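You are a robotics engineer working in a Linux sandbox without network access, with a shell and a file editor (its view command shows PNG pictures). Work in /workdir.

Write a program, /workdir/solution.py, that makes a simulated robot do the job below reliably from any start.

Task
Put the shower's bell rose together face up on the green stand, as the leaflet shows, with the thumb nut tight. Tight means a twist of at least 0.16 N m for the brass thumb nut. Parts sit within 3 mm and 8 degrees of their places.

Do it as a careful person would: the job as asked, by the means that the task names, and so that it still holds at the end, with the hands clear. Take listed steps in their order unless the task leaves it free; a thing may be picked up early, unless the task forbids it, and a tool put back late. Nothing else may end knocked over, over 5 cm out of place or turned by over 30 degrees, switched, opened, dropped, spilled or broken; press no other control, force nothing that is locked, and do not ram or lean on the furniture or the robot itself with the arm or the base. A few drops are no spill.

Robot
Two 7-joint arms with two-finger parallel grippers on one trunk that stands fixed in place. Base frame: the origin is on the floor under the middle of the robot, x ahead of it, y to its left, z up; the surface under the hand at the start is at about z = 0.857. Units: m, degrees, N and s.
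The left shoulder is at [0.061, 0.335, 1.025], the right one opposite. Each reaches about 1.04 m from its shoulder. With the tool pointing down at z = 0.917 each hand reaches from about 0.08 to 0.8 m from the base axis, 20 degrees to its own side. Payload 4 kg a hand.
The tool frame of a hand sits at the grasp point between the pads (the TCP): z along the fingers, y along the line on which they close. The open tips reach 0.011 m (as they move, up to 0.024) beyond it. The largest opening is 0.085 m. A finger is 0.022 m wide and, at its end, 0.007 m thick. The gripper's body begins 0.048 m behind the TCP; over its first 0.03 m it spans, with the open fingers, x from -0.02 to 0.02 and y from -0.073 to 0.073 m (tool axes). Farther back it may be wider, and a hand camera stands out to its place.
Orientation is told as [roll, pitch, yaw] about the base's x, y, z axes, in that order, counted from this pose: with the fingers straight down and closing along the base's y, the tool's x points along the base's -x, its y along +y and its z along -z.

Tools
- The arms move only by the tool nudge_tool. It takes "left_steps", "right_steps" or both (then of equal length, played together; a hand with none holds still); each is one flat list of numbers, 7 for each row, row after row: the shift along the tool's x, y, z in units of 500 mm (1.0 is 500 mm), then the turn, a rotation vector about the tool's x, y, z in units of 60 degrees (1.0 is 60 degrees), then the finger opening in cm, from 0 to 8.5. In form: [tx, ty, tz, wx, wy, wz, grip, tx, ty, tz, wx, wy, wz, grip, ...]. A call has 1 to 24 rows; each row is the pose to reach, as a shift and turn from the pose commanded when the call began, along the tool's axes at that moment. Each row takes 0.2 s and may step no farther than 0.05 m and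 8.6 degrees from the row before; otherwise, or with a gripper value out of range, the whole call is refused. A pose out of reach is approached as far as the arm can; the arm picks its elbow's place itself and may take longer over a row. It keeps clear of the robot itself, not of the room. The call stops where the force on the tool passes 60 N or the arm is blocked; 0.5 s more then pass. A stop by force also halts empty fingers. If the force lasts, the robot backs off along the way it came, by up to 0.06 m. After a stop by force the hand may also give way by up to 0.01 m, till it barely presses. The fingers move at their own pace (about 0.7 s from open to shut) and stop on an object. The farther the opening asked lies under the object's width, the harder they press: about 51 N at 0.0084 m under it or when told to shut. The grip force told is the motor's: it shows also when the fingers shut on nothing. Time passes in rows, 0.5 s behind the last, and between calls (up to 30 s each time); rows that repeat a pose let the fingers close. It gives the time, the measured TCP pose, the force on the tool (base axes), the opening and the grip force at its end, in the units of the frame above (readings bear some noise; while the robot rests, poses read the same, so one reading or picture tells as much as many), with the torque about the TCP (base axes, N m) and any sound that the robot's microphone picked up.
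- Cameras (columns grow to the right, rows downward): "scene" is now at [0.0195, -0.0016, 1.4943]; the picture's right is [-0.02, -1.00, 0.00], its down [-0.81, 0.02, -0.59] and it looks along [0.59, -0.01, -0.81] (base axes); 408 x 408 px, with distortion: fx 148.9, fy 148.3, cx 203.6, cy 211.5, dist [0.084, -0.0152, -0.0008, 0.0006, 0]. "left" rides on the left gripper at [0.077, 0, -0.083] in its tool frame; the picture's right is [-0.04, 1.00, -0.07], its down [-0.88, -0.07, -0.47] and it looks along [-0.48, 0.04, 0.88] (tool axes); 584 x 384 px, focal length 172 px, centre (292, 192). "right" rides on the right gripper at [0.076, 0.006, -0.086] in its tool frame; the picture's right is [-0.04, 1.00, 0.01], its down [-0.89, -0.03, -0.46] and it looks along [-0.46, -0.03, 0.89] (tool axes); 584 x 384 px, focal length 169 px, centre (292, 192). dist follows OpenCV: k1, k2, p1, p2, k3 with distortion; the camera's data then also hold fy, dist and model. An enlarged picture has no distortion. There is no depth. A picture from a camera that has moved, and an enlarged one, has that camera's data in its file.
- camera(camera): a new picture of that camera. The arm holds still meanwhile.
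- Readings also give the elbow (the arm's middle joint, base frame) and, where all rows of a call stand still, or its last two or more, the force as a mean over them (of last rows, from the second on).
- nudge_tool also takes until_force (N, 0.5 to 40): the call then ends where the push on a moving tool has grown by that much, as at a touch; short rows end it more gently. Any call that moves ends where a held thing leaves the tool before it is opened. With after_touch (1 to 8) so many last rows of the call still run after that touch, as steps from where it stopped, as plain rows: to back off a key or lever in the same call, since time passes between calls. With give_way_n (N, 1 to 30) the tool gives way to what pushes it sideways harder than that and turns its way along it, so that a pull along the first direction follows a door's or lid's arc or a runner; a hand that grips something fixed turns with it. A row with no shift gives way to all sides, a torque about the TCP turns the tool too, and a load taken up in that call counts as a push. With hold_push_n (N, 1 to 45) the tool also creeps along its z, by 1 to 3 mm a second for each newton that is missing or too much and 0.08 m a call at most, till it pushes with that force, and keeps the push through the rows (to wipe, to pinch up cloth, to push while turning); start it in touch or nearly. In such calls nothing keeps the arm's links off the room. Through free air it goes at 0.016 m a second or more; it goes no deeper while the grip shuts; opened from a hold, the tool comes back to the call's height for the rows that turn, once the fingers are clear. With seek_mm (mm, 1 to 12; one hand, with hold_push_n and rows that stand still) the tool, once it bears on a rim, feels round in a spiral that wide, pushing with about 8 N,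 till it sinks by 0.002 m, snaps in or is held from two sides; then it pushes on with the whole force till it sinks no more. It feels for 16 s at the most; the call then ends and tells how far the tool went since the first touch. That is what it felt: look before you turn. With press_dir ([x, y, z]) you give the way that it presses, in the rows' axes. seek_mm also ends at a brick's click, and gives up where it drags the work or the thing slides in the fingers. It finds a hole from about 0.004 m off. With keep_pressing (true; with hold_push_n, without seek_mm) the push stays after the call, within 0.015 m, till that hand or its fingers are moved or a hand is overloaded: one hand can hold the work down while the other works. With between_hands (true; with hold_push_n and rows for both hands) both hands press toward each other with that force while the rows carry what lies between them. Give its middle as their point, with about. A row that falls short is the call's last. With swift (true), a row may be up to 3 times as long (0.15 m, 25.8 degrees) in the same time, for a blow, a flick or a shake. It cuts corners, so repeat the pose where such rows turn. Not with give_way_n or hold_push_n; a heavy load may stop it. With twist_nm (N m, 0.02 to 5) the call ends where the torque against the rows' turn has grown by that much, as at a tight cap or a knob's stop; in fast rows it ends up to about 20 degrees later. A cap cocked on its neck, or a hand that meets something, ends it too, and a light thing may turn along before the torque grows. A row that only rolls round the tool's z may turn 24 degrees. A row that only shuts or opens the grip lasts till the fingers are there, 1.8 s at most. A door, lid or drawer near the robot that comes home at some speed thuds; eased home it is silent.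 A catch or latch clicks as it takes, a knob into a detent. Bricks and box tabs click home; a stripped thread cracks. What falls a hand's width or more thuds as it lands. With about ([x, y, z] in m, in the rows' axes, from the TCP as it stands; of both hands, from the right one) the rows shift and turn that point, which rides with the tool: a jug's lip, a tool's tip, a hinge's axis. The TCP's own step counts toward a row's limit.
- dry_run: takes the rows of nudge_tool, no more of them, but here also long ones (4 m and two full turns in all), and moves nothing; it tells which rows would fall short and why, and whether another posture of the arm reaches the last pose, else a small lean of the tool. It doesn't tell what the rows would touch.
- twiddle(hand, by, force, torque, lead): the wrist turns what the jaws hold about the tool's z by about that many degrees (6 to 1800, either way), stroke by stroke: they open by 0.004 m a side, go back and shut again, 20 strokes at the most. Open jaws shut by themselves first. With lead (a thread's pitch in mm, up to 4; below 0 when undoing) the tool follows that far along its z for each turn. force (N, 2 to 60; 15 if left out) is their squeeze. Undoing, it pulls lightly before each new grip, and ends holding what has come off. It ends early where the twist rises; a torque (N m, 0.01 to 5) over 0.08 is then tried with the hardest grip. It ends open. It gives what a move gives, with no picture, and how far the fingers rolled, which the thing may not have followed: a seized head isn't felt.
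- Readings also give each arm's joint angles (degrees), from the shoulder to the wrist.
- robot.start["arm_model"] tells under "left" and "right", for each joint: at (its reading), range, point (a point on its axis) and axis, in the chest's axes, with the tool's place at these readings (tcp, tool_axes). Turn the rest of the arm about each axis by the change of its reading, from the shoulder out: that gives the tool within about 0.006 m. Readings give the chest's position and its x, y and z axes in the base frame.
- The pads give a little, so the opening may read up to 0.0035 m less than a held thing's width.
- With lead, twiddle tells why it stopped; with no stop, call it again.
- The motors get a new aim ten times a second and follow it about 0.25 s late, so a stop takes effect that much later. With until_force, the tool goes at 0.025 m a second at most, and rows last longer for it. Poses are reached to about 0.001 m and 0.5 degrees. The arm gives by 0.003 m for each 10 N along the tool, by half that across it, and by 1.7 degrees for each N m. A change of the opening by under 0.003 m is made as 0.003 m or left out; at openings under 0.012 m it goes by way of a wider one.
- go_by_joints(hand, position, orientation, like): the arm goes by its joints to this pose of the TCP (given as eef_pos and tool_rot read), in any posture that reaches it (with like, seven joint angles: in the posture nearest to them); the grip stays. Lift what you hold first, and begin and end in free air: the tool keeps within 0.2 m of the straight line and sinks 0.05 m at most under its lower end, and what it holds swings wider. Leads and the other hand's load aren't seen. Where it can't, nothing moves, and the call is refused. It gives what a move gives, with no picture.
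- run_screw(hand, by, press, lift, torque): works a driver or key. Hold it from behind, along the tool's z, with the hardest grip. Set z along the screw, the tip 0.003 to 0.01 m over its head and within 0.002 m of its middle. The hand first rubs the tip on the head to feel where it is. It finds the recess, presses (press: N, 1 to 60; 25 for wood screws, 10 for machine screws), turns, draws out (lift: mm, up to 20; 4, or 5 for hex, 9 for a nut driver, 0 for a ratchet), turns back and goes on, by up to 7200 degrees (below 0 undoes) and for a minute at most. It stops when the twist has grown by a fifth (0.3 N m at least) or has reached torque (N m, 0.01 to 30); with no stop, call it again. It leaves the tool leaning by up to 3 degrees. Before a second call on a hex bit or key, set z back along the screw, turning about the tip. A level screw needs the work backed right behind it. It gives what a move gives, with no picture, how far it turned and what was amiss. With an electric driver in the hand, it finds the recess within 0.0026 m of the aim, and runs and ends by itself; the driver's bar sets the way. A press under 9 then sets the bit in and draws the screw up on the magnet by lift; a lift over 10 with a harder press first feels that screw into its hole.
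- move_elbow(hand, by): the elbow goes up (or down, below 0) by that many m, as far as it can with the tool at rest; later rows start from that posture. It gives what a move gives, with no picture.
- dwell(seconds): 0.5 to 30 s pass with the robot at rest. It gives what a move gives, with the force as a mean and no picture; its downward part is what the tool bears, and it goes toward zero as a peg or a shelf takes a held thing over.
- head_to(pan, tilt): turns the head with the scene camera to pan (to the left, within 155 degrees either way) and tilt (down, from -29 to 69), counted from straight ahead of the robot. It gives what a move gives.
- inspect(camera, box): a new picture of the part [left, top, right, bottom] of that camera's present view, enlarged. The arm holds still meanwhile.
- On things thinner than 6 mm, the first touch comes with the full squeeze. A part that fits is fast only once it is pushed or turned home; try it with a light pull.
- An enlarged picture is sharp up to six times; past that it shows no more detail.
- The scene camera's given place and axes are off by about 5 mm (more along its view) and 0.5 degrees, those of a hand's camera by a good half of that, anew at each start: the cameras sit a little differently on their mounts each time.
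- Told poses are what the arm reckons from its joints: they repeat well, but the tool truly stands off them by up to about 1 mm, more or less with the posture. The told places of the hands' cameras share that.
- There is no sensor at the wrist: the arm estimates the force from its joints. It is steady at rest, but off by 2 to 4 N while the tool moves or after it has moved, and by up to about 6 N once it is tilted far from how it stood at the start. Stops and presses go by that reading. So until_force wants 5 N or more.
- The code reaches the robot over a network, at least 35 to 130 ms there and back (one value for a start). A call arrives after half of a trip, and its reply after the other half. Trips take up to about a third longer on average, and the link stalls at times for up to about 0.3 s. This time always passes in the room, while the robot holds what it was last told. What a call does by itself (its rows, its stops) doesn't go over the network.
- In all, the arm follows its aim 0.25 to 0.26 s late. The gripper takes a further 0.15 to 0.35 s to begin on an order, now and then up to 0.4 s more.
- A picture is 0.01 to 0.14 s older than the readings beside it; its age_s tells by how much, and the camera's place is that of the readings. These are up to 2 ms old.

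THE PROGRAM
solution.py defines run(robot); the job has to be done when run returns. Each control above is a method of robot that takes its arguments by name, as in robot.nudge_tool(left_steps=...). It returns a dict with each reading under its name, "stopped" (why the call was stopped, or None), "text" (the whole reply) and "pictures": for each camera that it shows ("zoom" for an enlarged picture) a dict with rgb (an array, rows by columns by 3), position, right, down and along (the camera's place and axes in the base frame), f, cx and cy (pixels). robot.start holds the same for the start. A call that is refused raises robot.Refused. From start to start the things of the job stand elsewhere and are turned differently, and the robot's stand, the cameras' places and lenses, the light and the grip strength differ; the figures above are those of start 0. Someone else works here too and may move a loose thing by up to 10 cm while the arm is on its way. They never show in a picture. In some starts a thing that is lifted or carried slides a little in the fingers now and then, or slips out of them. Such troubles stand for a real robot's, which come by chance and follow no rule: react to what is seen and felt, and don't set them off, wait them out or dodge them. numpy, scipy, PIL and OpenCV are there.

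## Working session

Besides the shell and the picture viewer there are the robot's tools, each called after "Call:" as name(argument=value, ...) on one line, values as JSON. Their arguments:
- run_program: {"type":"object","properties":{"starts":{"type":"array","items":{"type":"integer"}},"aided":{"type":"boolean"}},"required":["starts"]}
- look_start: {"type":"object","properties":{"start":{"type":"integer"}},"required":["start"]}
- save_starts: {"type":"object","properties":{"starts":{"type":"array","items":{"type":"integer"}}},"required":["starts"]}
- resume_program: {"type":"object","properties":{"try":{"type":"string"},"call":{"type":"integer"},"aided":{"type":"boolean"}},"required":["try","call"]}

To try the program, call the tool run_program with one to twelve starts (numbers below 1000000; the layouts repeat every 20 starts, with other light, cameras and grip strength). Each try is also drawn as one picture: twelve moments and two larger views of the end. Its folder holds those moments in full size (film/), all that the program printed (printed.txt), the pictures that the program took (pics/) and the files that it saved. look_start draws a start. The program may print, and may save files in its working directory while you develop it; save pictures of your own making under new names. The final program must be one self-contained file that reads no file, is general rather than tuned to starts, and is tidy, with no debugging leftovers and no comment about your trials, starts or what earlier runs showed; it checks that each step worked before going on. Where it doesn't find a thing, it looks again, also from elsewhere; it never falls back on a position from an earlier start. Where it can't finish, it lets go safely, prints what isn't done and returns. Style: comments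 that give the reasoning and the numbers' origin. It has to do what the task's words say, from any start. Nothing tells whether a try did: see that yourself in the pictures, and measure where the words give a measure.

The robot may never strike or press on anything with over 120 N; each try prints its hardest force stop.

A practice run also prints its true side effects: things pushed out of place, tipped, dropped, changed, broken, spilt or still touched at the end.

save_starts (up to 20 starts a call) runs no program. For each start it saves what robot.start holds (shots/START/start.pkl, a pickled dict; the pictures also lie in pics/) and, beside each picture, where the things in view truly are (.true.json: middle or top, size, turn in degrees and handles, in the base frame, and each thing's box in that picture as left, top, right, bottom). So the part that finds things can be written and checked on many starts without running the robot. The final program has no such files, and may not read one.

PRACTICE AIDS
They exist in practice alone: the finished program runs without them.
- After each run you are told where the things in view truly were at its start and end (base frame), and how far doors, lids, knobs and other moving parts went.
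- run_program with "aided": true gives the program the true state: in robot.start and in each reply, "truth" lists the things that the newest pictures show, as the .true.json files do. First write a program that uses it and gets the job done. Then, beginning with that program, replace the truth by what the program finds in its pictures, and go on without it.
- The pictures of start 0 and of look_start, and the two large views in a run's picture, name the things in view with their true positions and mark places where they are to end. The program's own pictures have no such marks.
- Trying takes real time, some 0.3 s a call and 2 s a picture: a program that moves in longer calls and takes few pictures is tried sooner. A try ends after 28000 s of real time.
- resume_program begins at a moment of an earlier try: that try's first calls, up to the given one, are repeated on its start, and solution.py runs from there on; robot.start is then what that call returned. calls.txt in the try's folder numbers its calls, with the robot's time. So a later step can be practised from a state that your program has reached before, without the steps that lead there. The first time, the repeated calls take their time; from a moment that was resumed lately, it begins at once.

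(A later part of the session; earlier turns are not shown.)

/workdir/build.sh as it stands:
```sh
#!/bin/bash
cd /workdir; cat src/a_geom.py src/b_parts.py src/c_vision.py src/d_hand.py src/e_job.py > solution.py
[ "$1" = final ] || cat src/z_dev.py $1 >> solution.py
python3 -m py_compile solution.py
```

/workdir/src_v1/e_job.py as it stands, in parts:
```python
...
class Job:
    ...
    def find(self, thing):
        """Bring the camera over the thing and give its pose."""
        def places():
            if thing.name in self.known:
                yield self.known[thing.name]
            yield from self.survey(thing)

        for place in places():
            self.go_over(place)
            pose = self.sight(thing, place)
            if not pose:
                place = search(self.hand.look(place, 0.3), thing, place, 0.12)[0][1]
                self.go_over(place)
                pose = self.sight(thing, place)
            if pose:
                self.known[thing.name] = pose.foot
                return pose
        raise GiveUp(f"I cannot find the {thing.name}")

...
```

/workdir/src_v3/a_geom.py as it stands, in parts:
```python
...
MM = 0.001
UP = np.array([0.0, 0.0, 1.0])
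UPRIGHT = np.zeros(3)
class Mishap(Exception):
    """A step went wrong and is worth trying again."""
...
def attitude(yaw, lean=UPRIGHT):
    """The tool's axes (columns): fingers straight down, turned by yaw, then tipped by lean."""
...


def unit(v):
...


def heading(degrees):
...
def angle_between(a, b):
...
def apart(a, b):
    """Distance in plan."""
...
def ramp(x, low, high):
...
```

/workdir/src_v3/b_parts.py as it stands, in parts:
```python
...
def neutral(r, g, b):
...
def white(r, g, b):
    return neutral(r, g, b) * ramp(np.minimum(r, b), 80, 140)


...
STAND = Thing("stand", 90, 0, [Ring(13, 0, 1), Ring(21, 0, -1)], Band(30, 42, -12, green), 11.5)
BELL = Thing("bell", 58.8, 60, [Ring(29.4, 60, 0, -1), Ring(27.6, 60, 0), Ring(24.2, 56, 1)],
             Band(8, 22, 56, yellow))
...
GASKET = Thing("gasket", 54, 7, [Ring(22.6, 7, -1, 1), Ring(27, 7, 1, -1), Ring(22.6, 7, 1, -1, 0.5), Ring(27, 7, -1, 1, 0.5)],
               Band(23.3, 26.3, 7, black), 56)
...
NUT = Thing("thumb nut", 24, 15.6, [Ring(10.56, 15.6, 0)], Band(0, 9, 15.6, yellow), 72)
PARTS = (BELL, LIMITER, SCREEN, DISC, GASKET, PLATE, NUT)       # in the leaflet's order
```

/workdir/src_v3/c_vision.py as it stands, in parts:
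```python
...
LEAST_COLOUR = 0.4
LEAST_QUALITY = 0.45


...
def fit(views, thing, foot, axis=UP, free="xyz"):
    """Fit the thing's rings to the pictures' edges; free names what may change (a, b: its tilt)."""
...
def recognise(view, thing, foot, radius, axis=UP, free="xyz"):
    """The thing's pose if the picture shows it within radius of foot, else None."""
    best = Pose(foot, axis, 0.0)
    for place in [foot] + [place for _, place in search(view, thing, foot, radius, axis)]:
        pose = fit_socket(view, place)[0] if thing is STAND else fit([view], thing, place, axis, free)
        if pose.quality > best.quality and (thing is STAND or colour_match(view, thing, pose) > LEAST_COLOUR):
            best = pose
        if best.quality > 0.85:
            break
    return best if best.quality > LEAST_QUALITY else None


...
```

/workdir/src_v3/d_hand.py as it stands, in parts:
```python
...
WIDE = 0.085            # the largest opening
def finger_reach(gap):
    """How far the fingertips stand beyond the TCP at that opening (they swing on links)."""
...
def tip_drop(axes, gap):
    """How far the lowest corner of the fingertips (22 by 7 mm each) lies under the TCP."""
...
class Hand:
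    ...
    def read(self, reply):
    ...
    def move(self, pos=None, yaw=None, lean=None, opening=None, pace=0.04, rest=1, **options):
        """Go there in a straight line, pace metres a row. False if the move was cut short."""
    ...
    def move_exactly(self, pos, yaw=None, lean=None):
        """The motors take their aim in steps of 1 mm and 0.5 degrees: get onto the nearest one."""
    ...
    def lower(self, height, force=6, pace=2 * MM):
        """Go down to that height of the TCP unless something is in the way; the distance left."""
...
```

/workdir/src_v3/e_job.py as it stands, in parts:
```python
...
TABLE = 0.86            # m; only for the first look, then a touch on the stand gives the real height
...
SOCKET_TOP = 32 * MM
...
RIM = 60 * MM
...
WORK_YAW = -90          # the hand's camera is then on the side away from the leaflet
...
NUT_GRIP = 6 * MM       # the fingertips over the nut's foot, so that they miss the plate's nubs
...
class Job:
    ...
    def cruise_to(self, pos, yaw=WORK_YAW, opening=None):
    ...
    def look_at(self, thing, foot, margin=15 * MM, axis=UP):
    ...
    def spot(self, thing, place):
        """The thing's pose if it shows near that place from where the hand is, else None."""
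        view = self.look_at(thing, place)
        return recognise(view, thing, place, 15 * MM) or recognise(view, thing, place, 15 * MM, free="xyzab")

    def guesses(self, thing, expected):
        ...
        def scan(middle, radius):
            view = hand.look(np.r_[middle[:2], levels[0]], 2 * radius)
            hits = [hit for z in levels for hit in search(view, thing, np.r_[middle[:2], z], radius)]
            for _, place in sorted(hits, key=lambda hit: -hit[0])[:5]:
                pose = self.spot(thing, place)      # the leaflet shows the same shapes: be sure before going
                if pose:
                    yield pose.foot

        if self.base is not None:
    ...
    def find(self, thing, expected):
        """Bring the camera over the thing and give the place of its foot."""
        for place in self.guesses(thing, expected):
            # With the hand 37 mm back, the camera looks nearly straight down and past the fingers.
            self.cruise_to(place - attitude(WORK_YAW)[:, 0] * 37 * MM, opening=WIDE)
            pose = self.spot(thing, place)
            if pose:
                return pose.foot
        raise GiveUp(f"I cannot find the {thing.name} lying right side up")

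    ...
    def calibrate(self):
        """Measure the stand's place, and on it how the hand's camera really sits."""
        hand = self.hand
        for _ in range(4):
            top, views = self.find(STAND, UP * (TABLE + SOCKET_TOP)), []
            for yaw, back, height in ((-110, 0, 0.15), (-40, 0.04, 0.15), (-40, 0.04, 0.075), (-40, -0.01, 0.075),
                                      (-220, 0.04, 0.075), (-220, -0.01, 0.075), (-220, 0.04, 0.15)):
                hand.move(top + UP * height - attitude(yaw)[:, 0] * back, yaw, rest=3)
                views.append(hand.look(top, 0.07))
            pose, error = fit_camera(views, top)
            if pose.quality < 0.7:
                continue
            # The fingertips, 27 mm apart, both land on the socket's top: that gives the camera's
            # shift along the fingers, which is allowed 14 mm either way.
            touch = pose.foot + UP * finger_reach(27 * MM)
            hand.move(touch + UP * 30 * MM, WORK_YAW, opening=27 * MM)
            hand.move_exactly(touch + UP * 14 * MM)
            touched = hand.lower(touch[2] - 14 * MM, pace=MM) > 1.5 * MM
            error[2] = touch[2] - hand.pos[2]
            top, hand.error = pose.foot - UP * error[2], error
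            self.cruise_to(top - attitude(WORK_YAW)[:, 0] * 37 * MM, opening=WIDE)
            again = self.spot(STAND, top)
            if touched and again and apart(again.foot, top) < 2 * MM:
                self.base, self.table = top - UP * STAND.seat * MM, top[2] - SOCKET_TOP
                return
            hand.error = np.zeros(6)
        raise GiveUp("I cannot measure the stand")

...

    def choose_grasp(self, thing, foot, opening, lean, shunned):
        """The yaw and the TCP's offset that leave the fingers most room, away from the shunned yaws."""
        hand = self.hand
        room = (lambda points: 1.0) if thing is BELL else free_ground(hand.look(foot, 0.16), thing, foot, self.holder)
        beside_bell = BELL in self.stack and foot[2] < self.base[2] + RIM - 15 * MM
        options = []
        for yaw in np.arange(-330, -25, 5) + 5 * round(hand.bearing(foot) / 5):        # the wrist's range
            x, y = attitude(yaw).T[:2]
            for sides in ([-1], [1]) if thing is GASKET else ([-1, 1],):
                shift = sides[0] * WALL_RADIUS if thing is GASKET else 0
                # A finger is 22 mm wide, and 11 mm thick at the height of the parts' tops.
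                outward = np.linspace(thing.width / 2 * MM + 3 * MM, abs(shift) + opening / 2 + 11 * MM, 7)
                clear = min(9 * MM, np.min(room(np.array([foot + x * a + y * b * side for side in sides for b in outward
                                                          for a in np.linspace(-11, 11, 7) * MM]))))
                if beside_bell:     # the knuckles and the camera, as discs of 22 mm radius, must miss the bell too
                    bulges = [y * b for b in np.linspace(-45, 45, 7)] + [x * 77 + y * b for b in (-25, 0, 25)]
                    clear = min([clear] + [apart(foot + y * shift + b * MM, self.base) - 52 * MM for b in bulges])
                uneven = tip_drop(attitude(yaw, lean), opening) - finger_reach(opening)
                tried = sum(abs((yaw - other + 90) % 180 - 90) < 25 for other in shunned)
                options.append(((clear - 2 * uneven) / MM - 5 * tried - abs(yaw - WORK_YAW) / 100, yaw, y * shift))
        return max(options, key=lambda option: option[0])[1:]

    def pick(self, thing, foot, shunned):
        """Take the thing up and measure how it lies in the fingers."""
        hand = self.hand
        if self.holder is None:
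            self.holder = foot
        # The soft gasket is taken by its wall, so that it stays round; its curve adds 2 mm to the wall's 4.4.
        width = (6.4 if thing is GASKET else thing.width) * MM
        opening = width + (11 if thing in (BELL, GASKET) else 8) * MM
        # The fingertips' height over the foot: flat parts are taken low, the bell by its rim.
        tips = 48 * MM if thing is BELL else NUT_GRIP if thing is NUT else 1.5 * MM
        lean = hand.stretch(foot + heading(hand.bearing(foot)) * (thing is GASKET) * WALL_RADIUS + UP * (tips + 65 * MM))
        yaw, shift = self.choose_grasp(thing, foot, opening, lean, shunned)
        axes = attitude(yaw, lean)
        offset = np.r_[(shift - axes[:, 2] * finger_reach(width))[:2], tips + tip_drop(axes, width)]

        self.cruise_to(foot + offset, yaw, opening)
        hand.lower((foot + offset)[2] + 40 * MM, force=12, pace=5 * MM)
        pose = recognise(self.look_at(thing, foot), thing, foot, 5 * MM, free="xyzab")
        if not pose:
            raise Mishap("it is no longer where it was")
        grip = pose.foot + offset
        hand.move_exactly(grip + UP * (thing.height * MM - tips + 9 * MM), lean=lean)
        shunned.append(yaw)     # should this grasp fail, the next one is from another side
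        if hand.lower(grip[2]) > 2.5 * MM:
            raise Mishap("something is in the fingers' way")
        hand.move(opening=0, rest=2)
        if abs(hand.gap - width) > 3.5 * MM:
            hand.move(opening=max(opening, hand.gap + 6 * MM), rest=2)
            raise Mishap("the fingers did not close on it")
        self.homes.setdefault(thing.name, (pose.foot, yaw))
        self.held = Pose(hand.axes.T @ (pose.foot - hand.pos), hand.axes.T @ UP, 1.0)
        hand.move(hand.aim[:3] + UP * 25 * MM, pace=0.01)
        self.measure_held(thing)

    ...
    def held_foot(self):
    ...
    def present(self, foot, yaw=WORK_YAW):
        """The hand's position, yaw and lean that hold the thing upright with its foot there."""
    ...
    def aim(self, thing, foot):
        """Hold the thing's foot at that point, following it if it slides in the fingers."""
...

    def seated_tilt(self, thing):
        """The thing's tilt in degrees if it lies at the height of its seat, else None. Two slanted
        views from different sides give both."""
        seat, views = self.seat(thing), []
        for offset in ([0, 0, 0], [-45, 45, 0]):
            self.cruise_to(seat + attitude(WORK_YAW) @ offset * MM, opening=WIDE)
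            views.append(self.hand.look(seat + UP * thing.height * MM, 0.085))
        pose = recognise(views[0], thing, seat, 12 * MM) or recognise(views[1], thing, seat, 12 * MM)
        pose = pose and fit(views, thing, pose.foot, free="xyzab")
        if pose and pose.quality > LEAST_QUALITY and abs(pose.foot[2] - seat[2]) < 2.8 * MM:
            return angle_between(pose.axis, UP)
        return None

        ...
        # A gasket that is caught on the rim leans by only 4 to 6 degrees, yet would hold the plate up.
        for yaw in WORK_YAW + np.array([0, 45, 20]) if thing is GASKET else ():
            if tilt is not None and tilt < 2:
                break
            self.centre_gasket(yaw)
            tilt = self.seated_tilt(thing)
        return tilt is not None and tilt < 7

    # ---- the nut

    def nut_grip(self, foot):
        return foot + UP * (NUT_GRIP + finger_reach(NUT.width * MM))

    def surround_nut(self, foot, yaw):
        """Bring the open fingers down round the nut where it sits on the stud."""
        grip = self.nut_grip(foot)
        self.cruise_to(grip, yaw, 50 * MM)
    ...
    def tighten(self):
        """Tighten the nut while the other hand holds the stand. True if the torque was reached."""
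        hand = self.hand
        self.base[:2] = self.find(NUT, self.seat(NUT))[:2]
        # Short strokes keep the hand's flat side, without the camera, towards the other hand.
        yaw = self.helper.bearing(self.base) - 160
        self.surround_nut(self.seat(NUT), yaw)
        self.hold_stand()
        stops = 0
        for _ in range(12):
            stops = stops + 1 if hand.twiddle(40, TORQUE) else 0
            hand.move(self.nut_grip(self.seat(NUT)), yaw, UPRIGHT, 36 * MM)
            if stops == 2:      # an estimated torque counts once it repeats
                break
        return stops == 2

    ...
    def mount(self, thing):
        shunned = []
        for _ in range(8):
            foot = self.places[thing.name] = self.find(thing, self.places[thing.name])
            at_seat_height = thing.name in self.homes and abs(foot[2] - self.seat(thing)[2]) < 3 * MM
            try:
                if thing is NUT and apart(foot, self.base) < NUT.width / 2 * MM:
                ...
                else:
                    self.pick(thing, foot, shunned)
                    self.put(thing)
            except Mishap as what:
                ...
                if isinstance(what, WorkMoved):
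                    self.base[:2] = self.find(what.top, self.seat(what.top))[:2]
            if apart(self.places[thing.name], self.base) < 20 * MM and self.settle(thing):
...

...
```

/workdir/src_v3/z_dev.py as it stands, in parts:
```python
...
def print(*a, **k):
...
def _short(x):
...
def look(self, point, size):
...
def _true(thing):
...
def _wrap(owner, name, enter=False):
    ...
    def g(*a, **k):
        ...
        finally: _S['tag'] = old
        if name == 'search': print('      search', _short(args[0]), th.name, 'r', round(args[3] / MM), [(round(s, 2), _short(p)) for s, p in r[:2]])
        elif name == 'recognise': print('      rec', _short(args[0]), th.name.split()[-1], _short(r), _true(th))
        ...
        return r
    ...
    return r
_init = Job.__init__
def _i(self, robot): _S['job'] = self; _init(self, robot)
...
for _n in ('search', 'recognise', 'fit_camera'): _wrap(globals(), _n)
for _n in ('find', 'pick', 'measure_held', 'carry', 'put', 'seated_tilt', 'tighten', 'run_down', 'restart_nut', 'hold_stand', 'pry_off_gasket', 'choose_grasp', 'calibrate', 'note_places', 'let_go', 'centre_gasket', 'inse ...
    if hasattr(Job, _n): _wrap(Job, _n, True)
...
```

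```bash
cd /workdir && python3 - <<'E'
def sub(f,a,b,n=1):
    s=open(f).read(); assert s.count(a)>=1,(f,a); assert n!=1 or s.count(a)==1,(f,a); open(f,'w').write(s.replace(a,b))
sub('src/b_parts.py','''    return neutral(r, g, b) * ramp(np.minimum(r, b), 80, 140)''','''    return neutral(r, g, b) * ramp(np.minimum(r, b), 40, 100)       # the hand's shadow dims it to 90''')
sub('src/c_vision.py','''        if best.quality > 0.85:
            break
    return best if best.quality > LEAST_QUALITY else None
''','''        if best.quality > SURE_QUALITY:
            break
    return best if best.quality > LEAST_QUALITY else None


def recognise_leaning(view, thing, foot, radius):
    """As recognise, but the thing may also lean on something, by up to about 30 degrees."""
    best = recognise(view, thing, foot, radius)
    # A free tilt also helps a wrong fit, so a leaning pose has to be clearly the better one.
    least = max(LEAST_QUALITY, best.quality if best else 0) + 0.12
    for slope in [UPRIGHT, *heading(np.arange(0, 360, 60)) * 0.17, *heading(np.arange(0, 360, 45)) * 0.4]:
        if thing is STAND or least > SURE_QUALITY:
            break
        pose = recognise(view, thing, foot, radius, unit(UP + slope), "xyzab")
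        if pose and pose.quality > least:
            best, least = pose, pose.quality
    return best
''')
sub('src/c_vision.py','LEAST_QUALITY = 0.45\n','LEAST_QUALITY = 0.45    # fingers, stud and rim hide up to half of a thing\'s edges\nSURE_QUALITY = 0.85\n')
f='src/e_job.py'
sub(f,'''        view = self.look_at(thing, place)
        return recognise(view, thing, place, 15 * MM) or recognise(view, thing, place, 15 * MM, free="xyzab")
''','''        return recognise_leaning(self.look_at(thing, place), thing, place, 15 * MM)
''')
sub(f,'''        """Bring the camera over the thing and give the place of its foot."""''','''        """Bring the camera over the thing and give its pose."""''')
sub(f,'''            if pose:
                return pose.foot
        raise''','''            if pose:
                return pose
        raise''')
sub(f,"top, views = self.find(STAND, UP * (TABLE + SOCKET_TOP)), []","top, views = self.find(STAND, UP * (TABLE + SOCKET_TOP)).foot, []")
sub(f,"self.find(NUT, self.seat(NUT))[:2]","self.find(NUT, self.seat(NUT)).foot[:2]")
sub(f,"self.find(what.top, self.seat(what.top))[:2]","self.find(what.top, self.seat(what.top)).foot[:2]")
sub(f,'''            foot = self.places[thing.name] = self.find(thing, self.places[thing.name])
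''','''            foot, axis, _ = self.find(thing, self.places[thing.name])
            self.places[thing.name] = foot
''')
sub(f,"self.pick(thing, foot, shunned)","self.pick(thing, foot, axis if angle_between(axis, UP) > 3 else UP, shunned)")
sub(f,"def choose_grasp(self, thing, foot, opening, lean, shunned):","def choose_grasp(self, thing, foot, axis, opening, lean, shunned):")
sub(f,'''                uneven = tip_drop(attitude(yaw, lean), opening) - finger_reach(opening)
''','''                # Both fingers should meet the thing at the same height, though it or the hand leans.
                uneven = tip_drop(attitude(yaw, lean), opening) - finger_reach(opening) + abs(y @ axis) * opening / 2
''')
sub(f,"yaw, y * shift))","yaw, unit(y - axis * (y @ axis)) * shift))")
sub(f,"def pick(self, thing, foot, shunned):","def pick(self, thing, foot, axis, shunned):")
sub(f,'''        # The fingertips' height over the foot: flat parts are taken low, the bell by its rim.
        tips = 48 * MM if thing is BELL else NUT_GRIP if thing is NUT else 1.5 * MM
''','''        # The fingertips' height over the foot: flat parts are taken low and the bell by its rim. The
        # gasket stands out under them, so that it is inside the bell's rim before it is let go.
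        tips = {BELL.name: 48 * MM, GASKET.name: 3 * MM, NUT.name: NUT_GRIP}.get(thing.name, 1.5 * MM)
''')
sub(f,"self.choose_grasp(thing, foot, opening, lean, shunned)","self.choose_grasp(thing, foot, axis, opening, lean, shunned)")
sub(f,"offset = np.r_[(shift - axes[:, 2] * finger_reach(width))[:2], tips + tip_drop(axes, width)]","offset = shift + axis * tips + np.r_[-axes[:2, 2] * finger_reach(width), tip_drop(axes, width)]")
sub(f,'''pose = recognise(self.look_at(thing, foot), thing, foot, 5 * MM, free="xyzab")''','''pose = recognise(self.look_at(thing, foot, axis=axis), thing, foot, 5 * MM, axis, "xyzab")''')
sub(f,"hand.axes.T @ UP, 1.0)","hand.axes.T @ axis, 1.0)")
s=open(f).read(); a=s.index("    def seated_tilt"); b=s.index("    # ---- the nut")
s=s[:a]+'''    def seated_pose(self, thing):
        """The thing's pose if it shows near its seat, else None. Two slanted views from different
        sides make its height and tilt sure."""
        seat, views = self.seat(thing), []
        for offset in ([0, 0, 0], [-45, 45, 0]):
            self.cruise_to(seat + attitude(WORK_YAW) @ offset * MM, opening=WIDE)
            views.append(self.hand.look(seat + UP * thing.height * MM, 0.085))
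        pose = recognise_leaning(views[0], thing, seat, 12 * MM) or recognise_leaning(views[1], thing, seat, 12 * MM)
        pose = pose and fit(views, thing, pose.foot, pose.axis, "xyzab")
        return pose if pose and pose.quality > LEAST_QUALITY else None

    def centre_gasket(self, axis):
        """Push a leaning gasket off the rim by closing the fingers to its width along its slope.
        Seated, it stands only 3 mm over the rim, so the fingertips pass over it once it has dropped."""
        hand, width = self.hand, (GASKET.width - 2) * MM
        pos = self.base + UP * (RIM + 4.2 * MM + finger_reach(width))
        self.cruise_to(pos, (np.degrees(np.arctan2(axis[1], axis[0])) + 120) % 180 - 210, width + 16 * MM)
        hand.move_exactly(pos + UP * 8 * MM)
        if hand.lower(pos[2]) < 2 * MM:
            hand.move(opening=width, rest=2)
            hand.move(opening=width + 6 * MM, rest=2)

    def settle(self, thing):
        """True once the thing is seen in its seat, within the 3 mm and 8 degrees that the job allows."""
        pose = self.seated_pose(thing)
        for _ in range(3):
            # A gasket that is caught on the rim leans by only 4 to 6 degrees, yet would hold the plate up.
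            if thing is GASKET and pose and angle_between(pose.axis, UP) > 2:
                self.centre_gasket(pose.axis)
                pose = self.seated_pose(thing)
        return bool(pose) and np.linalg.norm(pose.foot - self.seat(thing)) < 2.8 * MM and angle_between(pose.axis, UP) < 7

'''+s[b:]
open(f,'w').write(s)
sub('src/z_dev.py',"'seated_tilt'","'seated_pose'")
sub('src/z_dev.py',"""        if name == 'search': print(""","""        if _S.get('quiet'): pass
        elif name == 'search': print(""")
sub('src/z_dev.py',"""_init = Job.__init__""","""_rl = recognise_leaning
def recognise_leaning(view, thing, *a):
    _S['quiet'] = True
    try: r = _rl(view, thing, *a)
    finally: _S['quiet'] = False
    print('      rec', _short(view), thing.name.split()[-1], _short(r), _true(thing)); return r
_init = Job.__init__""")
E
grep -h "seated " runs/032*/log.txt | awk '{$1="";$2="";print}' | sort | cut -c1-70 | awk 'NR%2' | head -40
```

```text
  seated bell [ 0.1 -0.1 -0.5] [0.1 0.3] 0.87
  seated bell [ 0.4 -0.1 -0.5] [0.1 0.3] 0.89
  seated bell [-0.2 -0.1 -0.5] [ 0.2 -0. ] 0.91
  seated bell [-0.2 -0.5 -0.8] [0.1 0.3] 0.91
  seated flow limiter [ 0.1 0.2 -1. ] [0.7 0.2] 0.83
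  seated flow limiter [ 0.5 -0.1 -0.5] [-1. -0.5] 0.8
  seated flow limiter [-0.1 -1.1 -0.4] [0.4 0.3] 0.74
  seated flow limiter [-0.4 0.1 -0.6] [1.1 1.9] 0.67
  seated gasket [ 0.3 -0.4 -0.8] [0.5 0.3] 0.84
  seated gasket [-0.1 0.4 -0.4] [ 0.1 -0.2] 0.88
  seated gasket [-0.6 -0. -0.8] [-0.1 0. ] 0.83
  seated gasket [-0.8 0.1 -1.3] [0.4 0.5] 0.75
  seated gasket [-1.7 -0.2 0.8] [4.6 0.5] 0.87
  seated grit screen [ 0.2 -0.6 -0.5] [0.4 0.4] 0.74
  seated grit screen [ 0.4 -0.1 -1.1] [0.5 0.7] 0.85
  seated grit screen [-0.1 -0.2 -1.5] [0.3 1. ] 0.82
  seated grit screen [-0.4 0.8 -0.8] [-0.8 0.3] 0.66
  seated nozzle plate [ 0.2 -0.2 -0.3] [ 0. -0.1] 0.9
  seated nozzle plate [ 0.7 -0.3 -0.4] [0. 0.2] 0.89
  seated nozzle plate [-0.2 0.5 0.1] [-0.4 -0.3] 0.82
  seated spreader disc [ 0.5 -0.4 -0.3] [-0.2 0.1] 0.67
  seated spreader disc [ 1. 0.3 -0.2] [-0.2 0.2] 0.86
  seated spreader disc [-0.2 -0.3 -0.9] [-0.2 0.4] 0.7
  seated spreader disc [-0.3 0.7 -0.5] [0.3 0.2] 0.86
  seated thumb nut [ 0.2 0.1 -0.3] [-0.5 -0.8] 0.94
  seated thumb nut [ 0.5 -0.2 -0.2] [-1.4 0.2] 0.94
  seated thumb nut [-0.1 -0. -0.9] [-0.6 0.6] 0.93
  seated thumb nut [-0.2 -0.1 -0.7] [-0.2 0.1] 0.95
  seated thumb nut [-0.3 -0.2 -0.9] [-0.2 0.4] 0.97
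  seated thumb nut [-0.6 -1.1 -0.6] [0.3 1.6] 0.87
```

```bash
cd /workdir && python3 - <<'E'
f='src/e_job.py'; s=open(f).read()
a='''        return bool(pose) and np.linalg.norm(pose.foot - self.seat(thing)) < 2.8 * MM and angle_between(pose.axis, UP) < 7
'''
b='''        # Only round the stud can a part get down to its seat, so the height vouches for the place.
        return bool(pose) and abs(pose.foot[2] - self.seat(thing)[2]) < 2.8 * MM and angle_between(pose.axis, UP) < 7
'''
assert a in s; open(f,'w').write(s.replace(a,b))
E
cat > src/x_drop.py <<'E'

# ---- practice only: lose parts on the way, to exercise the recovery
_carry = Job.carry
def _dropping(self, over):
    thing = PARTS[len(self.stack) - 1]
    rng = _S.setdefault('rng', np.random.default_rng(int(self.hand.lens['f'] * 1000)))
    if thing.name not in _S['first'] and thing is not BELL:
        _S['first'][thing.name] = 1
        if rng.random() < 0.6:
            hand, foot = self.hand, self.held_foot()
            near = self.base + (foot - self.base) * min(1, 0.06 / max(apart(foot, self.base), MM))
            k = rng.uniform(0.1, 1)
            hand.move(*self.present(foot + k * (np.r_[near[:2], over] - foot), hand.aim[3]), pace=0.03, rest=0)
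            hand.move(hand.aim[:3] + unit(self.base - foot) * [1, 1, 0] * 0.012, opening=hand.gap + 8 * MM, pace=0.004, rest=0)
            hand.move(opening=0)
            raise Mishap('TEST DROP k=%.2f' % k)
    return _carry(self, over)
Job.carry = _dropping
E
./build.sh src/x_drop.py
```

```text
(no output)
```

Call:
run_program(starts=[60,61,62,63,64,65], aided=true)

```text
start 60: the program ran to its end; ended at 254 s after 161 calls; force stops 0; side effects: none; picture: runs/033_start60/film.png
truly, at the start (base frame, m): green holding stand middle [0.469, -0.172, 0.873], turned -157.0 degrees; chrome bell middle [0.492, -0.001, 0.903], turned 131.0 degrees; green flow limiter middle [0.401, -0.011, 0.868], turned -156.0 degrees; yellow grit screen middle [0.401, 0.099, 0.867], turned 52.0 degrees; white spreader disc middle [0.408, 0.166, 0.87], turned -47.0 degrees; black rubber gasket middle [0.46, 0.197, 0.866], turned 100.0 degrees; grey nozzle plate middle [0.481, 0.104, 0.867], turned 40.0 degrees; brass thumb nut middle [0.391, 0.061, 0.871], turned 31.0 degrees; blue parts board middle [0.442, 0.084, 0.863], turned -83.0 degrees; empty bulb box middle [0.675, 0.253, 0.935], turned -94.0 degrees; comb middle [0.65, 0.108, 0.86], turned -102.0 degrees; nail brush middle [0.604, -0.037, 0.872], turned 90.0 degrees; mini shower gel bottle flip top middle [0.619, -0.208, 0.931], turned to -0.0 degrees (shut 0.0, open 150.0); mini shower gel bottle flip top middle [0.62, -0.257, 0.931], turned to -0.0 degrees (shut 0.0, open 150.0); mini shower gel bottle flip top middle [0.626, -0.307, 0.931], turned to -0.0 degrees (shut 0.0, open 150.0); mini shower gel bottle middle [0.619, -0.208, 0.891], turned -85.0 degrees
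truly, at the end (base frame, m): green holding stand middle [0.469, -0.172, 0.873], turned -157.0 degrees; chrome bell middle [0.469, -0.172, 0.917], turned 138.0 degrees; green flow limiter middle [0.31, -0.106, 0.867], turned 145.0 degrees; yellow grit screen middle [0.401, 0.099, 0.867], turned 52.0 degrees; white spreader disc middle [0.408, 0.166, 0.87], turned -47.0 degrees; black rubber gasket middle [0.46, 0.197, 0.866], turned 100.0 degrees; grey nozzle plate middle [0.481, 0.104, 0.867], turned 40.0 degrees; brass thumb nut middle [0.391, 0.061, 0.871], turned 31.0 degrees; mini shower gel bottle flip top middle [0.62, -0.257, 0.931], turned to -0.0 degrees (shut 0.0, open 150.0); mini shower gel bottle flip top middle [0.619, -0.208, 0.931], turned to -0.0 degrees (shut 0.0, open 150.0); mini shower gel bottle flip top middle [0.626, -0.307, 0.931], turned to -0.0 degrees (shut 0.0, open 150.0); bell rose leaflet middle [0.492, -0.513, 0.99], turned -83.0 degrees; teal guest towel middle [0.568, 0.691, 1.289], its own corners [[0.607, 0.554, 1.169], [0.574, 0.807, 1.178], [0.546, 0.822, 1.17], [0.559, 0.566, 1.179]], 14% lying open; mini shower gel bottle middle [0.621, -0.257, 0.891], turned -85.0 degrees; mini shower gel bottle middle [0.619, -0.208, 0.891], turned -85.0 degrees; mini shower gel bottle middle [0.627, -0.307, 0.891], turned -85.0 degrees
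truly, parts that move: mini shower gel bottle flip top turns from 0 (shut) to 150 (open) degrees: -0 at the start, -0 to -0 on the way, -0 at the end; mini shower gel bottle flip top turns from 0 (shut) to 150 (open) degrees: -0 at the start, -0 to -0 on the way, -0 at the end; mini shower gel bottle flip top turns from 0 (shut) to 150 (open) degrees: -0 at the start, -0 to -0 on the way, -0 at the end; left top bench drawer slides from 0 (shut) to 400 (open) mm: 0 at the start, 0 to 0 on the way, 0 at the end; mini shower gel bottle flip top turns from 0 (shut) to 150 (open) degrees: -0 at the start, -0 to -0 on the way, -0 at the end
 155.7 #121 The flow limiter: TEST DROP k=0.70.
 240.8 #161 Stopped: I cannot find the flow limiter lying right side up. Not done: mounting the flow limiter, mounting the grit screen, mounting the spreader di

start 61: the program ran to its end; ended at 332 s after 214 calls; force stops 0; side effects: none; picture: runs/033_start61/film.png
truly, at the start (base frame, m): green holding stand middle [0.351, -0.135, 0.881], turned -10.0 degrees; chrome bell middle [0.369, 0.007, 0.911], turned -112.0 degrees; green flow limiter middle [0.291, 0.008, 0.876], turned -58.0 degrees; yellow grit screen middle [0.262, 0.118, 0.876], turned -128.0 degrees; white spreader disc middle [0.277, 0.171, 0.879], turned -169.0 degrees; black rubber gasket middle [0.344, 0.2, 0.875], turned -174.0 degrees; grey nozzle plate middle [0.338, 0.089, 0.876], turned 51.0 degrees; brass thumb nut middle [0.262, 0.074, 0.879], turned -16.0 degrees; mini shower gel bottle flip top middle [0.511, -0.161, 0.94], turned to -0.0 degrees (shut 0.0, open 150.0); mini shower gel bottle flip top middle [0.514, -0.21, 0.94], turned to -0.0 degrees (shut 0.0, open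 150.0); mini shower gel bottle flip top middle [0.521, -0.259, 0.94], turned to -0.0 degrees (shut 0.0, open 150.0); mini shower gel bottle middle [0.512, -0.161, 0.9], turned -84.0 degrees; mini shower gel bottle middle [0.515, -0.21, 0.9], turned -84.0 degrees; comb middle [0.488, 0.17, 0.868], turned 100.0 degrees; mini shower gel bottle middle [0.522, -0.259, 0.9], turned -84.0 degrees; empty bulb box middle [0.554, 0.302, 0.943], turned -93.0 degrees
truly, at the end (base frame, m): green holding stand middle [0.415, -0.131, 0.881], turned -8.0 degrees; chrome bell middle [0.415, -0.131, 0.926], turned -132.0 degrees; green flow limiter middle [0.415, -0.131, 0.919], turned -46.0 degrees; yellow grit screen middle [0.262, 0.118, 0.876], turned 90.0 degrees; white spreader disc middle [0.277, 0.171, 0.879], turned -169.0 degrees; black rubber gasket middle [0.344, 0.2, 0.875], turned -174.0 degrees; grey nozzle plate middle [0.338, 0.089, 0.876], turned 51.0 degrees; brass thumb nut middle [0.262, 0.074, 0.879], turned -16.0 degrees; blue parts board middle [0.317, 0.09, 0.871], turned -82.0 degrees; comb middle [0.488, 0.17, 0.868], turned 100.0 degrees; nail brush middle [0.492, 0.01, 0.88], turned 91.0 degrees; empty bulb box middle [0.554, 0.302, 0.943], turned -93.0 degrees; teal guest towel middle [0.436, 0.737, 1.298], its own corners [[0.479, 0.601, 1.178], [0.438, 0.853, 1.186], [0.41, 0.868, 1.179], [0.43, 0.612, 1.188]], 14% lying open; empty soap pack middle [0.533, -0.084, 0.887], turned -64.0 degrees; mini shower gel bottle flip top middle [0.511, -0.161, 0.94], turned to -0.0 degrees (shut 0.0, open 150.0); mini shower gel bottle middle [0.512, -0.161, 0.9], turned -84.0 degrees
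truly, parts that move: mini shower gel bottle flip top turns from 0 (shut) to 150 (open) degrees: -0 at the start, -0 to -0 on the way, -0 at the end; mini shower gel bottle flip top turns from 0 (shut) to 150 (open) degrees: -0 at the start, -0 to -0 on the way, -0 at the end; mini shower gel bottle flip top turns from 0 (shut) to 150 (open) degrees: -0 at the start, -0 to -0 on the way, -0 at the end; left top bench drawer slides from 0 (shut) to 400 (open) mm: 0 at the start, 0 to 0 on the way, 0 at the end; mini shower gel bottle flip top turns from 0 (shut) to 150 (open) degrees: -0 at the start, -0 to -0 on the way, -0 at the end
e grit screen: it is no longer where it was.
 258.1 #172 The grit screen: it is no longer where it was.
 270.5 #179 The grit screen: it is no longer where it was.
 282.8 #186 The grit screen: it is no longer where it was.
 294.8 #193 The grit screen: it is no longer where it was.
 313.9 #205 The grit screen: it lies badly in the fingers.
 330.7 #213 Stopped: the grit screen is not in its place after eight tries. Not done: mounting the grit screen, mounting the spreader disc, mounting the gasket,

start 62: the program ran to its end; ended at 459 s after 341 calls; force stops 0; side effects: none; picture: runs/033_start62/film.png
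truly, at the start (base frame, m): green holding stand middle [0.484, -0.233, 0.881], turned -33.0 degrees; chrome bell middle [0.495, -0.065, 0.911], turned -33.0 degrees; green flow limiter middle [0.386, -0.089, 0.876], turned -16.0 degrees; yellow grit screen middle [0.371, 0.044, 0.876], turned -12.0 degrees; white spreader disc middle [0.39, 0.117, 0.879], turned -14.0 degrees; black rubber gasket middle [0.499, 0.015, 0.875], turned -82.0 degrees; grey nozzle plate middle [0.481, 0.092, 0.876], turned 45.0 degrees; brass thumb nut middle [0.395, -0.041, 0.879], turned 106.0 degrees; blue parts board middle [0.449, 0.022, 0.871], turned -86.0 degrees; comb middle [0.627, 0.016, 0.868], turned 105.0 degrees; empty bulb box middle [0.679, 0.153, 0.943], turned -97.0 degrees; nail brush middle [0.595, -0.134, 0.88], turned 87.0 degrees; mini shower gel bottle flip top middle [0.602, -0.305, 0.94], turned to -0.0 degrees (shut 0.0, open 150.0); mini shower gel bottle flip top middle [0.602, -0.354, 0.94], turned to -0.0 degrees (shut 0.0, open 150.0); mini shower gel bottle middle [0.603, -0.305, 0.9], turned -88.0 degrees; mini shower gel bottle flip top middle [0.606, -0.404, 0.94], turned to -0.0 degrees (shut 0.0, open 150.0)
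truly, at the end (base frame, m): green holding stand middle [0.484, -0.233, 0.881], turned -33.0 degrees; chrome bell middle [0.484, -0.233, 0.925], turned -34.0 degrees; green flow limiter middle [0.484, -0.232, 0.918], turned 75.0 degrees; yellow grit screen middle [0.484, -0.233, 0.928], turned -24.0 degrees; white spreader disc middle [0.485, -0.233, 0.94], turned -32.0 degrees; black rubber gasket middle [0.498, 0.015, 0.875], turned -82.0 degrees; grey nozzle plate middle [0.48, 0.092, 0.876], turned 44.0 degrees; brass thumb nut middle [0.394, -0.041, 0.879], turned 105.0 degrees; mini shower gel bottle flip top middle [0.602, -0.305, 0.94], turned to -0.0 degrees (shut 0.0, open 150.0); mini shower gel bottle flip top middle [0.602, -0.354, 0.94], turned to -0.0 degrees (shut 0.0, open 150.0); mini shower gel bottle middle [0.603, -0.305, 0.9], turned -88.0 degrees; mini shower gel bottle flip top middle [0.606, -0.404, 0.94], turned to -0.0 degrees (shut 0.0, open 150.0); mini shower gel bottle middle [0.603, -0.354, 0.9], turned -88.0 degrees; mini shower gel bottle middle [0.606, -0.404, 0.9], turned -88.0 degrees; empty soap pack middle [0.63, -0.231, 0.887], turned -68.0 degrees; nail brush middle [0.595, -0.134, 0.88], turned 87.0 degrees
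truly, parts that move: mini shower gel bottle flip top turns from 0 (shut) to 150 (open) degrees: -0 at the start, -0 to -0 on the way, -0 at the end; mini shower gel bottle flip top turns from 0 (shut) to 150 (open) degrees: -0 at the start, -0 to -0 on the way, -0 at the end; mini shower gel bottle flip top turns from 0 (shut) to 150 (open) degrees: -0 at the start, -0 to -0 on the way, -0 at the end; mini shower gel bottle flip top turns from 0 (shut) to 150 (open) degrees: -0 at the start, -0 to -0 on the way, -0 at the end; left top bench drawer slides from 0 (shut) to 400 (open) mm: 0 at the start, 0 to 0 on the way, 0 at the end
 fingers' way.
 370.2 #277 The spreader disc: something is in the fingers' way.
 389.1 #291 The spreader disc: something is in the fingers' way.
 408.6 #305 The spreader disc: something is in the fingers' way.
 429.2 #319 The spreader disc: something is in the fingers' way.
 450.4 #335 The spreader disc: something is in the fingers' way.
 454.6 #340 Stopped: the spreader disc is not in its place after eight tries. Not done: mounting the spreader disc, mounting the gasket, mounting the nozzle pla

start 63: the program ran to its end; ended at 485 s after 374 calls; force stops 0; side effects: none; picture: runs/033_start63/film.png
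truly, at the start (base frame, m): green holding stand middle [0.472, -0.181, 0.867], turned 179.0 degrees; chrome bell middle [0.441, -0.022, 0.897], turned -80.0 degrees; green flow limiter middle [0.353, -0.02, 0.862], turned -84.0 degrees; yellow grit screen middle [0.364, 0.094, 0.862], turned 107.0 degrees; white spreader disc middle [0.358, 0.152, 0.865], turned 37.0 degrees; black rubber gasket middle [0.443, 0.059, 0.861], turned -39.0 degrees; grey nozzle plate middle [0.434, 0.136, 0.862], turned -137.0 degrees; brass thumb nut middle [0.358, 0.019, 0.865], turned -25.0 degrees; mini shower gel bottle flip top middle [0.564, -0.214, 0.926], turned to -0.0 degrees (shut 0.0, open 150.0); mini shower gel bottle flip top middle [0.562, -0.263, 0.926], turned to -0.0 degrees (shut 0.0, open 150.0); mini shower gel bottle flip top middle [0.563, -0.313, 0.926], turned to -0.0 degrees (shut 0.0, open 150.0); mini shower gel bottle middle [0.565, -0.214, 0.886], turned -90.0 degrees; mini shower gel bottle middle [0.563, -0.263, 0.886], turned -90.0 degrees; mini shower gel bottle middle [0.564, -0.313, 0.886], turned -90.0 degrees; empty soap pack middle [0.595, -0.141, 0.873], turned -70.0 degrees; blue parts board middle [0.397, 0.066, 0.857], turned -87.0 degrees
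truly, at the end (base frame, m): green holding stand middle [0.472, -0.181, 0.867], turned 179.0 degrees; chrome bell middle [0.472, -0.181, 0.911], turned -64.0 degrees; green flow limiter middle [0.472, -0.182, 0.904], turned -91.0 degrees; yellow grit screen middle [0.473, -0.181, 0.914], turned 130.0 degrees; white spreader disc middle [0.471, -0.181, 0.926], turned -30.0 degrees; black rubber gasket middle [0.471, -0.181, 0.931], turned 3.0 degrees; grey nozzle plate middle [0.472, -0.181, 0.939], turned 164.0 degrees; brass thumb nut middle [0.372, -0.006, 0.865], turned -23.0 degrees; blue parts board middle [0.397, 0.066, 0.857], turned -87.0 degrees; nail brush middle [0.564, -0.042, 0.866], turned 85.0 degrees; mini shower gel bottle flip top middle [0.564, -0.214, 0.926], turned to -0.0 degrees (shut 0.0, open 150.0); comb middle [0.579, 0.117, 0.854], turned 94.0 degrees; empty soap pack middle [0.595, -0.141, 0.873], turned -70.0 degrees; mini shower gel bottle middle [0.565, -0.214, 0.886], turned -90.0 degrees; mini shower gel bottle flip top middle [0.562, -0.263, 0.926], turned to -0.0 degrees (shut 0.0, open 150.0); mini shower gel bottle middle [0.563, -0.263, 0.886], turned -90.0 degrees
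truly, parts that move: mini shower gel bottle flip top turns from 0 (shut) to 150 (open) degrees: -0 at the start, -0 to -0 on the way, -0 at the end; mini shower gel bottle flip top turns from 0 (shut) to 150 (open) degrees: -0 at the start, -0 to -0 on the way, -0 at the end; mini shower gel bottle flip top turns from 0 (shut) to 150 (open) degrees: -0 at the start, -0 to -0 on the way, -0 at the end; left top bench drawer slides from 0 (shut) to 400 (open) mm: 0 at the start, 0 to 0 on the way, 0 at the end; mini shower gel bottle flip top turns from 0 (shut) to 150 (open) degrees: -0 at the start, -0 to -0 on the way, -0 at the end
 it is no longer where it was.
 439.4 #337 The thumb nut: it is no longer where it was.
 448.0 #344 The thumb nut: it is no longer where it was.
 456.5 #351 The thumb nut: it is no longer where it was.
 465.0 #358 The thumb nut: it is no longer where it was.
 473.5 #365 The thumb nut: it is no longer where it was.
 482.1 #372 The thumb nut: it is no longer where it was.
 483.6 #373 Stopped: the thumb nut is not in its place after eight tries. Not done: mounting the thumb nut, tightening the nut.

start 64: the program ran to its end; ended at 411 s after 307 calls; force stops 0; side effects: none; picture: runs/033_start64/film.png
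truly, at the start (base frame, m): green holding stand middle [0.477, -0.193, 0.878], turned 96.0 degrees; chrome bell middle [0.464, 0.02, 0.908], turned -71.0 degrees; green flow limiter middle [0.367, -0.021, 0.873], turned -65.0 degrees; yellow grit screen middle [0.332, 0.111, 0.873], turned 30.0 degrees; white spreader disc middle [0.318, 0.176, 0.876], turned 64.0 degrees; black rubber gasket middle [0.401, 0.202, 0.872], turned -45.0 degrees; grey nozzle plate middle [0.432, 0.131, 0.873], turned -117.0 degrees; brass thumb nut middle [0.371, 0.06, 0.876], turned 87.0 degrees; blue parts board middle [0.405, 0.098, 0.868], turned -77.0 degrees; comb middle [0.572, 0.134, 0.865], turned 98.0 degrees; empty bulb box middle [0.643, 0.263, 0.94], turned -95.0 degrees; nail brush middle [0.569, -0.027, 0.877], turned 89.0 degrees; mini shower gel bottle flip top middle [0.582, -0.198, 0.936], turned to -0.0 degrees (shut 0.0, open 150.0); mini shower gel bottle flip top middle [0.584, -0.247, 0.936], turned to -0.0 degrees (shut 0.0, open 150.0); mini shower gel bottle flip top middle [0.589, -0.297, 0.936], turned to -0.0 degrees (shut 0.0, open 150.0); mini shower gel bottle middle [0.583, -0.198, 0.897], turned -86.0 degrees
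truly, at the end (base frame, m): green holding stand middle [0.477, -0.193, 0.878], turned 96.0 degrees; chrome bell middle [0.477, -0.193, 0.922], turned -87.0 degrees; green flow limiter middle [0.477, -0.193, 0.915], turned 1.0 degrees; yellow grit screen middle [0.477, -0.193, 0.924], turned 104.0 degrees; white spreader disc middle [0.477, -0.193, 0.936], turned 60.0 degrees; black rubber gasket middle [0.476, -0.192, 0.942], turned -42.0 degrees; grey nozzle plate middle [0.476, -0.193, 0.95], turned -117.0 degrees; brass thumb nut middle [0.389, 0.01, 0.876], turned 84.0 degrees; blue parts board middle [0.405, 0.098, 0.868], turned -77.0 degrees; nail brush middle [0.569, -0.027, 0.877], turned 89.0 degrees; comb middle [0.572, 0.134, 0.865], turned 98.0 degrees; mini shower gel bottle flip top middle [0.582, -0.198, 0.936], turned to -0.0 degrees (shut 0.0, open 150.0); empty soap pack middle [0.607, -0.123, 0.883], turned -66.0 degrees; mini shower gel bottle middle [0.583, -0.198, 0.897], turned -86.0 degrees; mini shower gel bottle flip top middle [0.584, -0.247, 0.936], turned to -0.0 degrees (shut 0.0, open 150.0); teal guest towel middle [0.541, 0.702, 1.294], its own corners [[0.579, 0.564, 1.174], [0.548, 0.818, 1.183], [0.52, 0.833, 1.175], [0.531, 0.577, 1.184]], 14% lying open
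truly, parts that move: mini shower gel bottle flip top turns from 0 (shut) to 150 (open) degrees: -0 at the start, -0 to -0 on the way, -0 at the end; mini shower gel bottle flip top turns from 0 (shut) to 150 (open) degrees: -0 at the start, -0 to -0 on the way, -0 at the end; mini shower gel bottle flip top turns from 0 (shut) to 150 (open) degrees: -0 at the start, -0 to -0 on the way, -0 at the end; left top bench drawer slides from 0 (shut) to 400 (open) mm: 0 at the start, 0 to 0 on the way, 0 at the end; mini shower gel bottle flip top turns from 0 (shut) to 150 (open) degrees: -0 at the start, -0 to -0 on the way, -0 at the end
 it is no longer where it was.
 363.2 #270 The thumb nut: it is no longer where it was.
 372.1 #277 The thumb nut: it is no longer where it was.
 381.1 #284 The thumb nut: it is no longer where it was.
 390.1 #291 The thumb nut: it is no longer where it was.
 399.0 #298 The thumb nut: it is no longer where it was.
 408.0 #305 The thumb nut: it is no longer where it was.
 409.6 #306 Stopped: the thumb nut is not in its place after eight tries. Not done: mounting the thumb nut, tightening the nut.

start 65: the program ran to its end; ended at 375 s after 229 calls; force stops 0; side effects: none; picture: runs/033_start65/film.png
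truly, at the start (base frame, m): green holding stand middle [0.357, -0.354, 0.885], turned 83.0 degrees; chrome bell middle [0.351, -0.212, 0.915], turned -70.0 degrees; green flow limiter middle [0.265, -0.225, 0.88], turned -46.0 degrees; yellow grit screen middle [0.271, -0.067, 0.879], turned -128.0 degrees; white spreader disc middle [0.284, -0.006, 0.882], turned 170.0 degrees; black rubber gasket middle [0.345, -0.042, 0.878], turned 180.0 degrees; grey nozzle plate middle [0.327, -0.116, 0.879], turned 10.0 degrees; brass thumb nut middle [0.269, -0.165, 0.883], turned 59.0 degrees; blue parts board middle [0.318, -0.119, 0.875], turned -94.0 degrees; mini shower gel bottle flip top middle [0.473, -0.377, 0.943], turned to -0.0 degrees (shut 0.0, open 150.0); mini shower gel bottle flip top middle [0.468, -0.426, 0.943], turned to -0.0 degrees (shut 0.0, open 150.0); comb middle [0.508, -0.047, 0.872], turned 90.0 degrees; mini shower gel bottle flip top middle [0.466, -0.476, 0.943], turned to -0.0 degrees (shut 0.0, open 150.0); mini shower gel bottle middle [0.474, -0.377, 0.903], turned -94.0 degrees; nail brush middle [0.521, -0.2, 0.884], turned 63.0 degrees; mini shower gel bottle middle [0.468, -0.426, 0.903], turned -94.0 degrees
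truly, at the end (base frame, m): green holding stand middle [0.357, -0.354, 0.885], turned 83.0 degrees; chrome bell middle [0.358, -0.354, 0.929], turned -99.0 degrees; green flow limiter middle [0.357, -0.354, 0.922], turned -44.0 degrees; yellow grit screen middle [0.358, -0.353, 0.931], turned -116.0 degrees; white spreader disc middle [0.357, -0.354, 0.943], turned -147.0 degrees; black rubber gasket middle [0.341, -0.099, 0.886], turned 179.0 degrees; grey nozzle plate middle [0.327, -0.116, 0.879], turned 10.0 degrees; brass thumb nut middle [0.269, -0.165, 0.883], turned 59.0 degrees; mini shower gel bottle flip top middle [0.473, -0.377, 0.943], turned to -0.0 degrees (shut 0.0, open 150.0); mini shower gel bottle flip top middle [0.468, -0.426, 0.943], turned to -0.0 degrees (shut 0.0, open 150.0); mini shower gel bottle middle [0.474, -0.377, 0.903], turned -94.0 degrees; blue parts board middle [0.317, -0.119, 0.875], turned -94.0 degrees; nail brush middle [0.521, -0.2, 0.884], turned 63.0 degrees; empty soap pack middle [0.508, -0.306, 0.89], turned -74.0 degrees; mini shower gel bottle flip top middle [0.466, -0.476, 0.943], turned to -0.0 degrees (shut 0.0, open 150.0); mini shower gel bottle middle [0.468, -0.426, 0.903], turned -94.0 degrees
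truly, parts that move: mini shower gel bottle flip top turns from 0 (shut) to 150 (open) degrees: -0 at the start, -0 to -0 on the way, -0 at the end; mini shower gel bottle flip top turns from 0 (shut) to 150 (open) degrees: -0 at the start, -0 to -0 on the way, -0 at the end; mini shower gel bottle flip top turns from 0 (shut) to 150 (open) degrees: -0 at the start, -0 to -0 on the way, -0 at the end; mini shower gel bottle flip top turns from 0 (shut) to 150 (open) degrees: -0 at the start, -0 to -0 on the way, -0 at the end; left top bench drawer slides from 0 (shut) to 400 (open) mm: 0 at the start, 0 to 0 on the way, 0 at the end
 202.9 #143 The spreader disc: TEST DROP k=0.93.
 261.9 #189 The gasket: TEST DROP k=0.22.
 360.6 #229 Stopped: I cannot find the gasket lying right side up. Not done: mounting the gasket, mounting the nozzle plate, mounting the thumb nut, tightening
```

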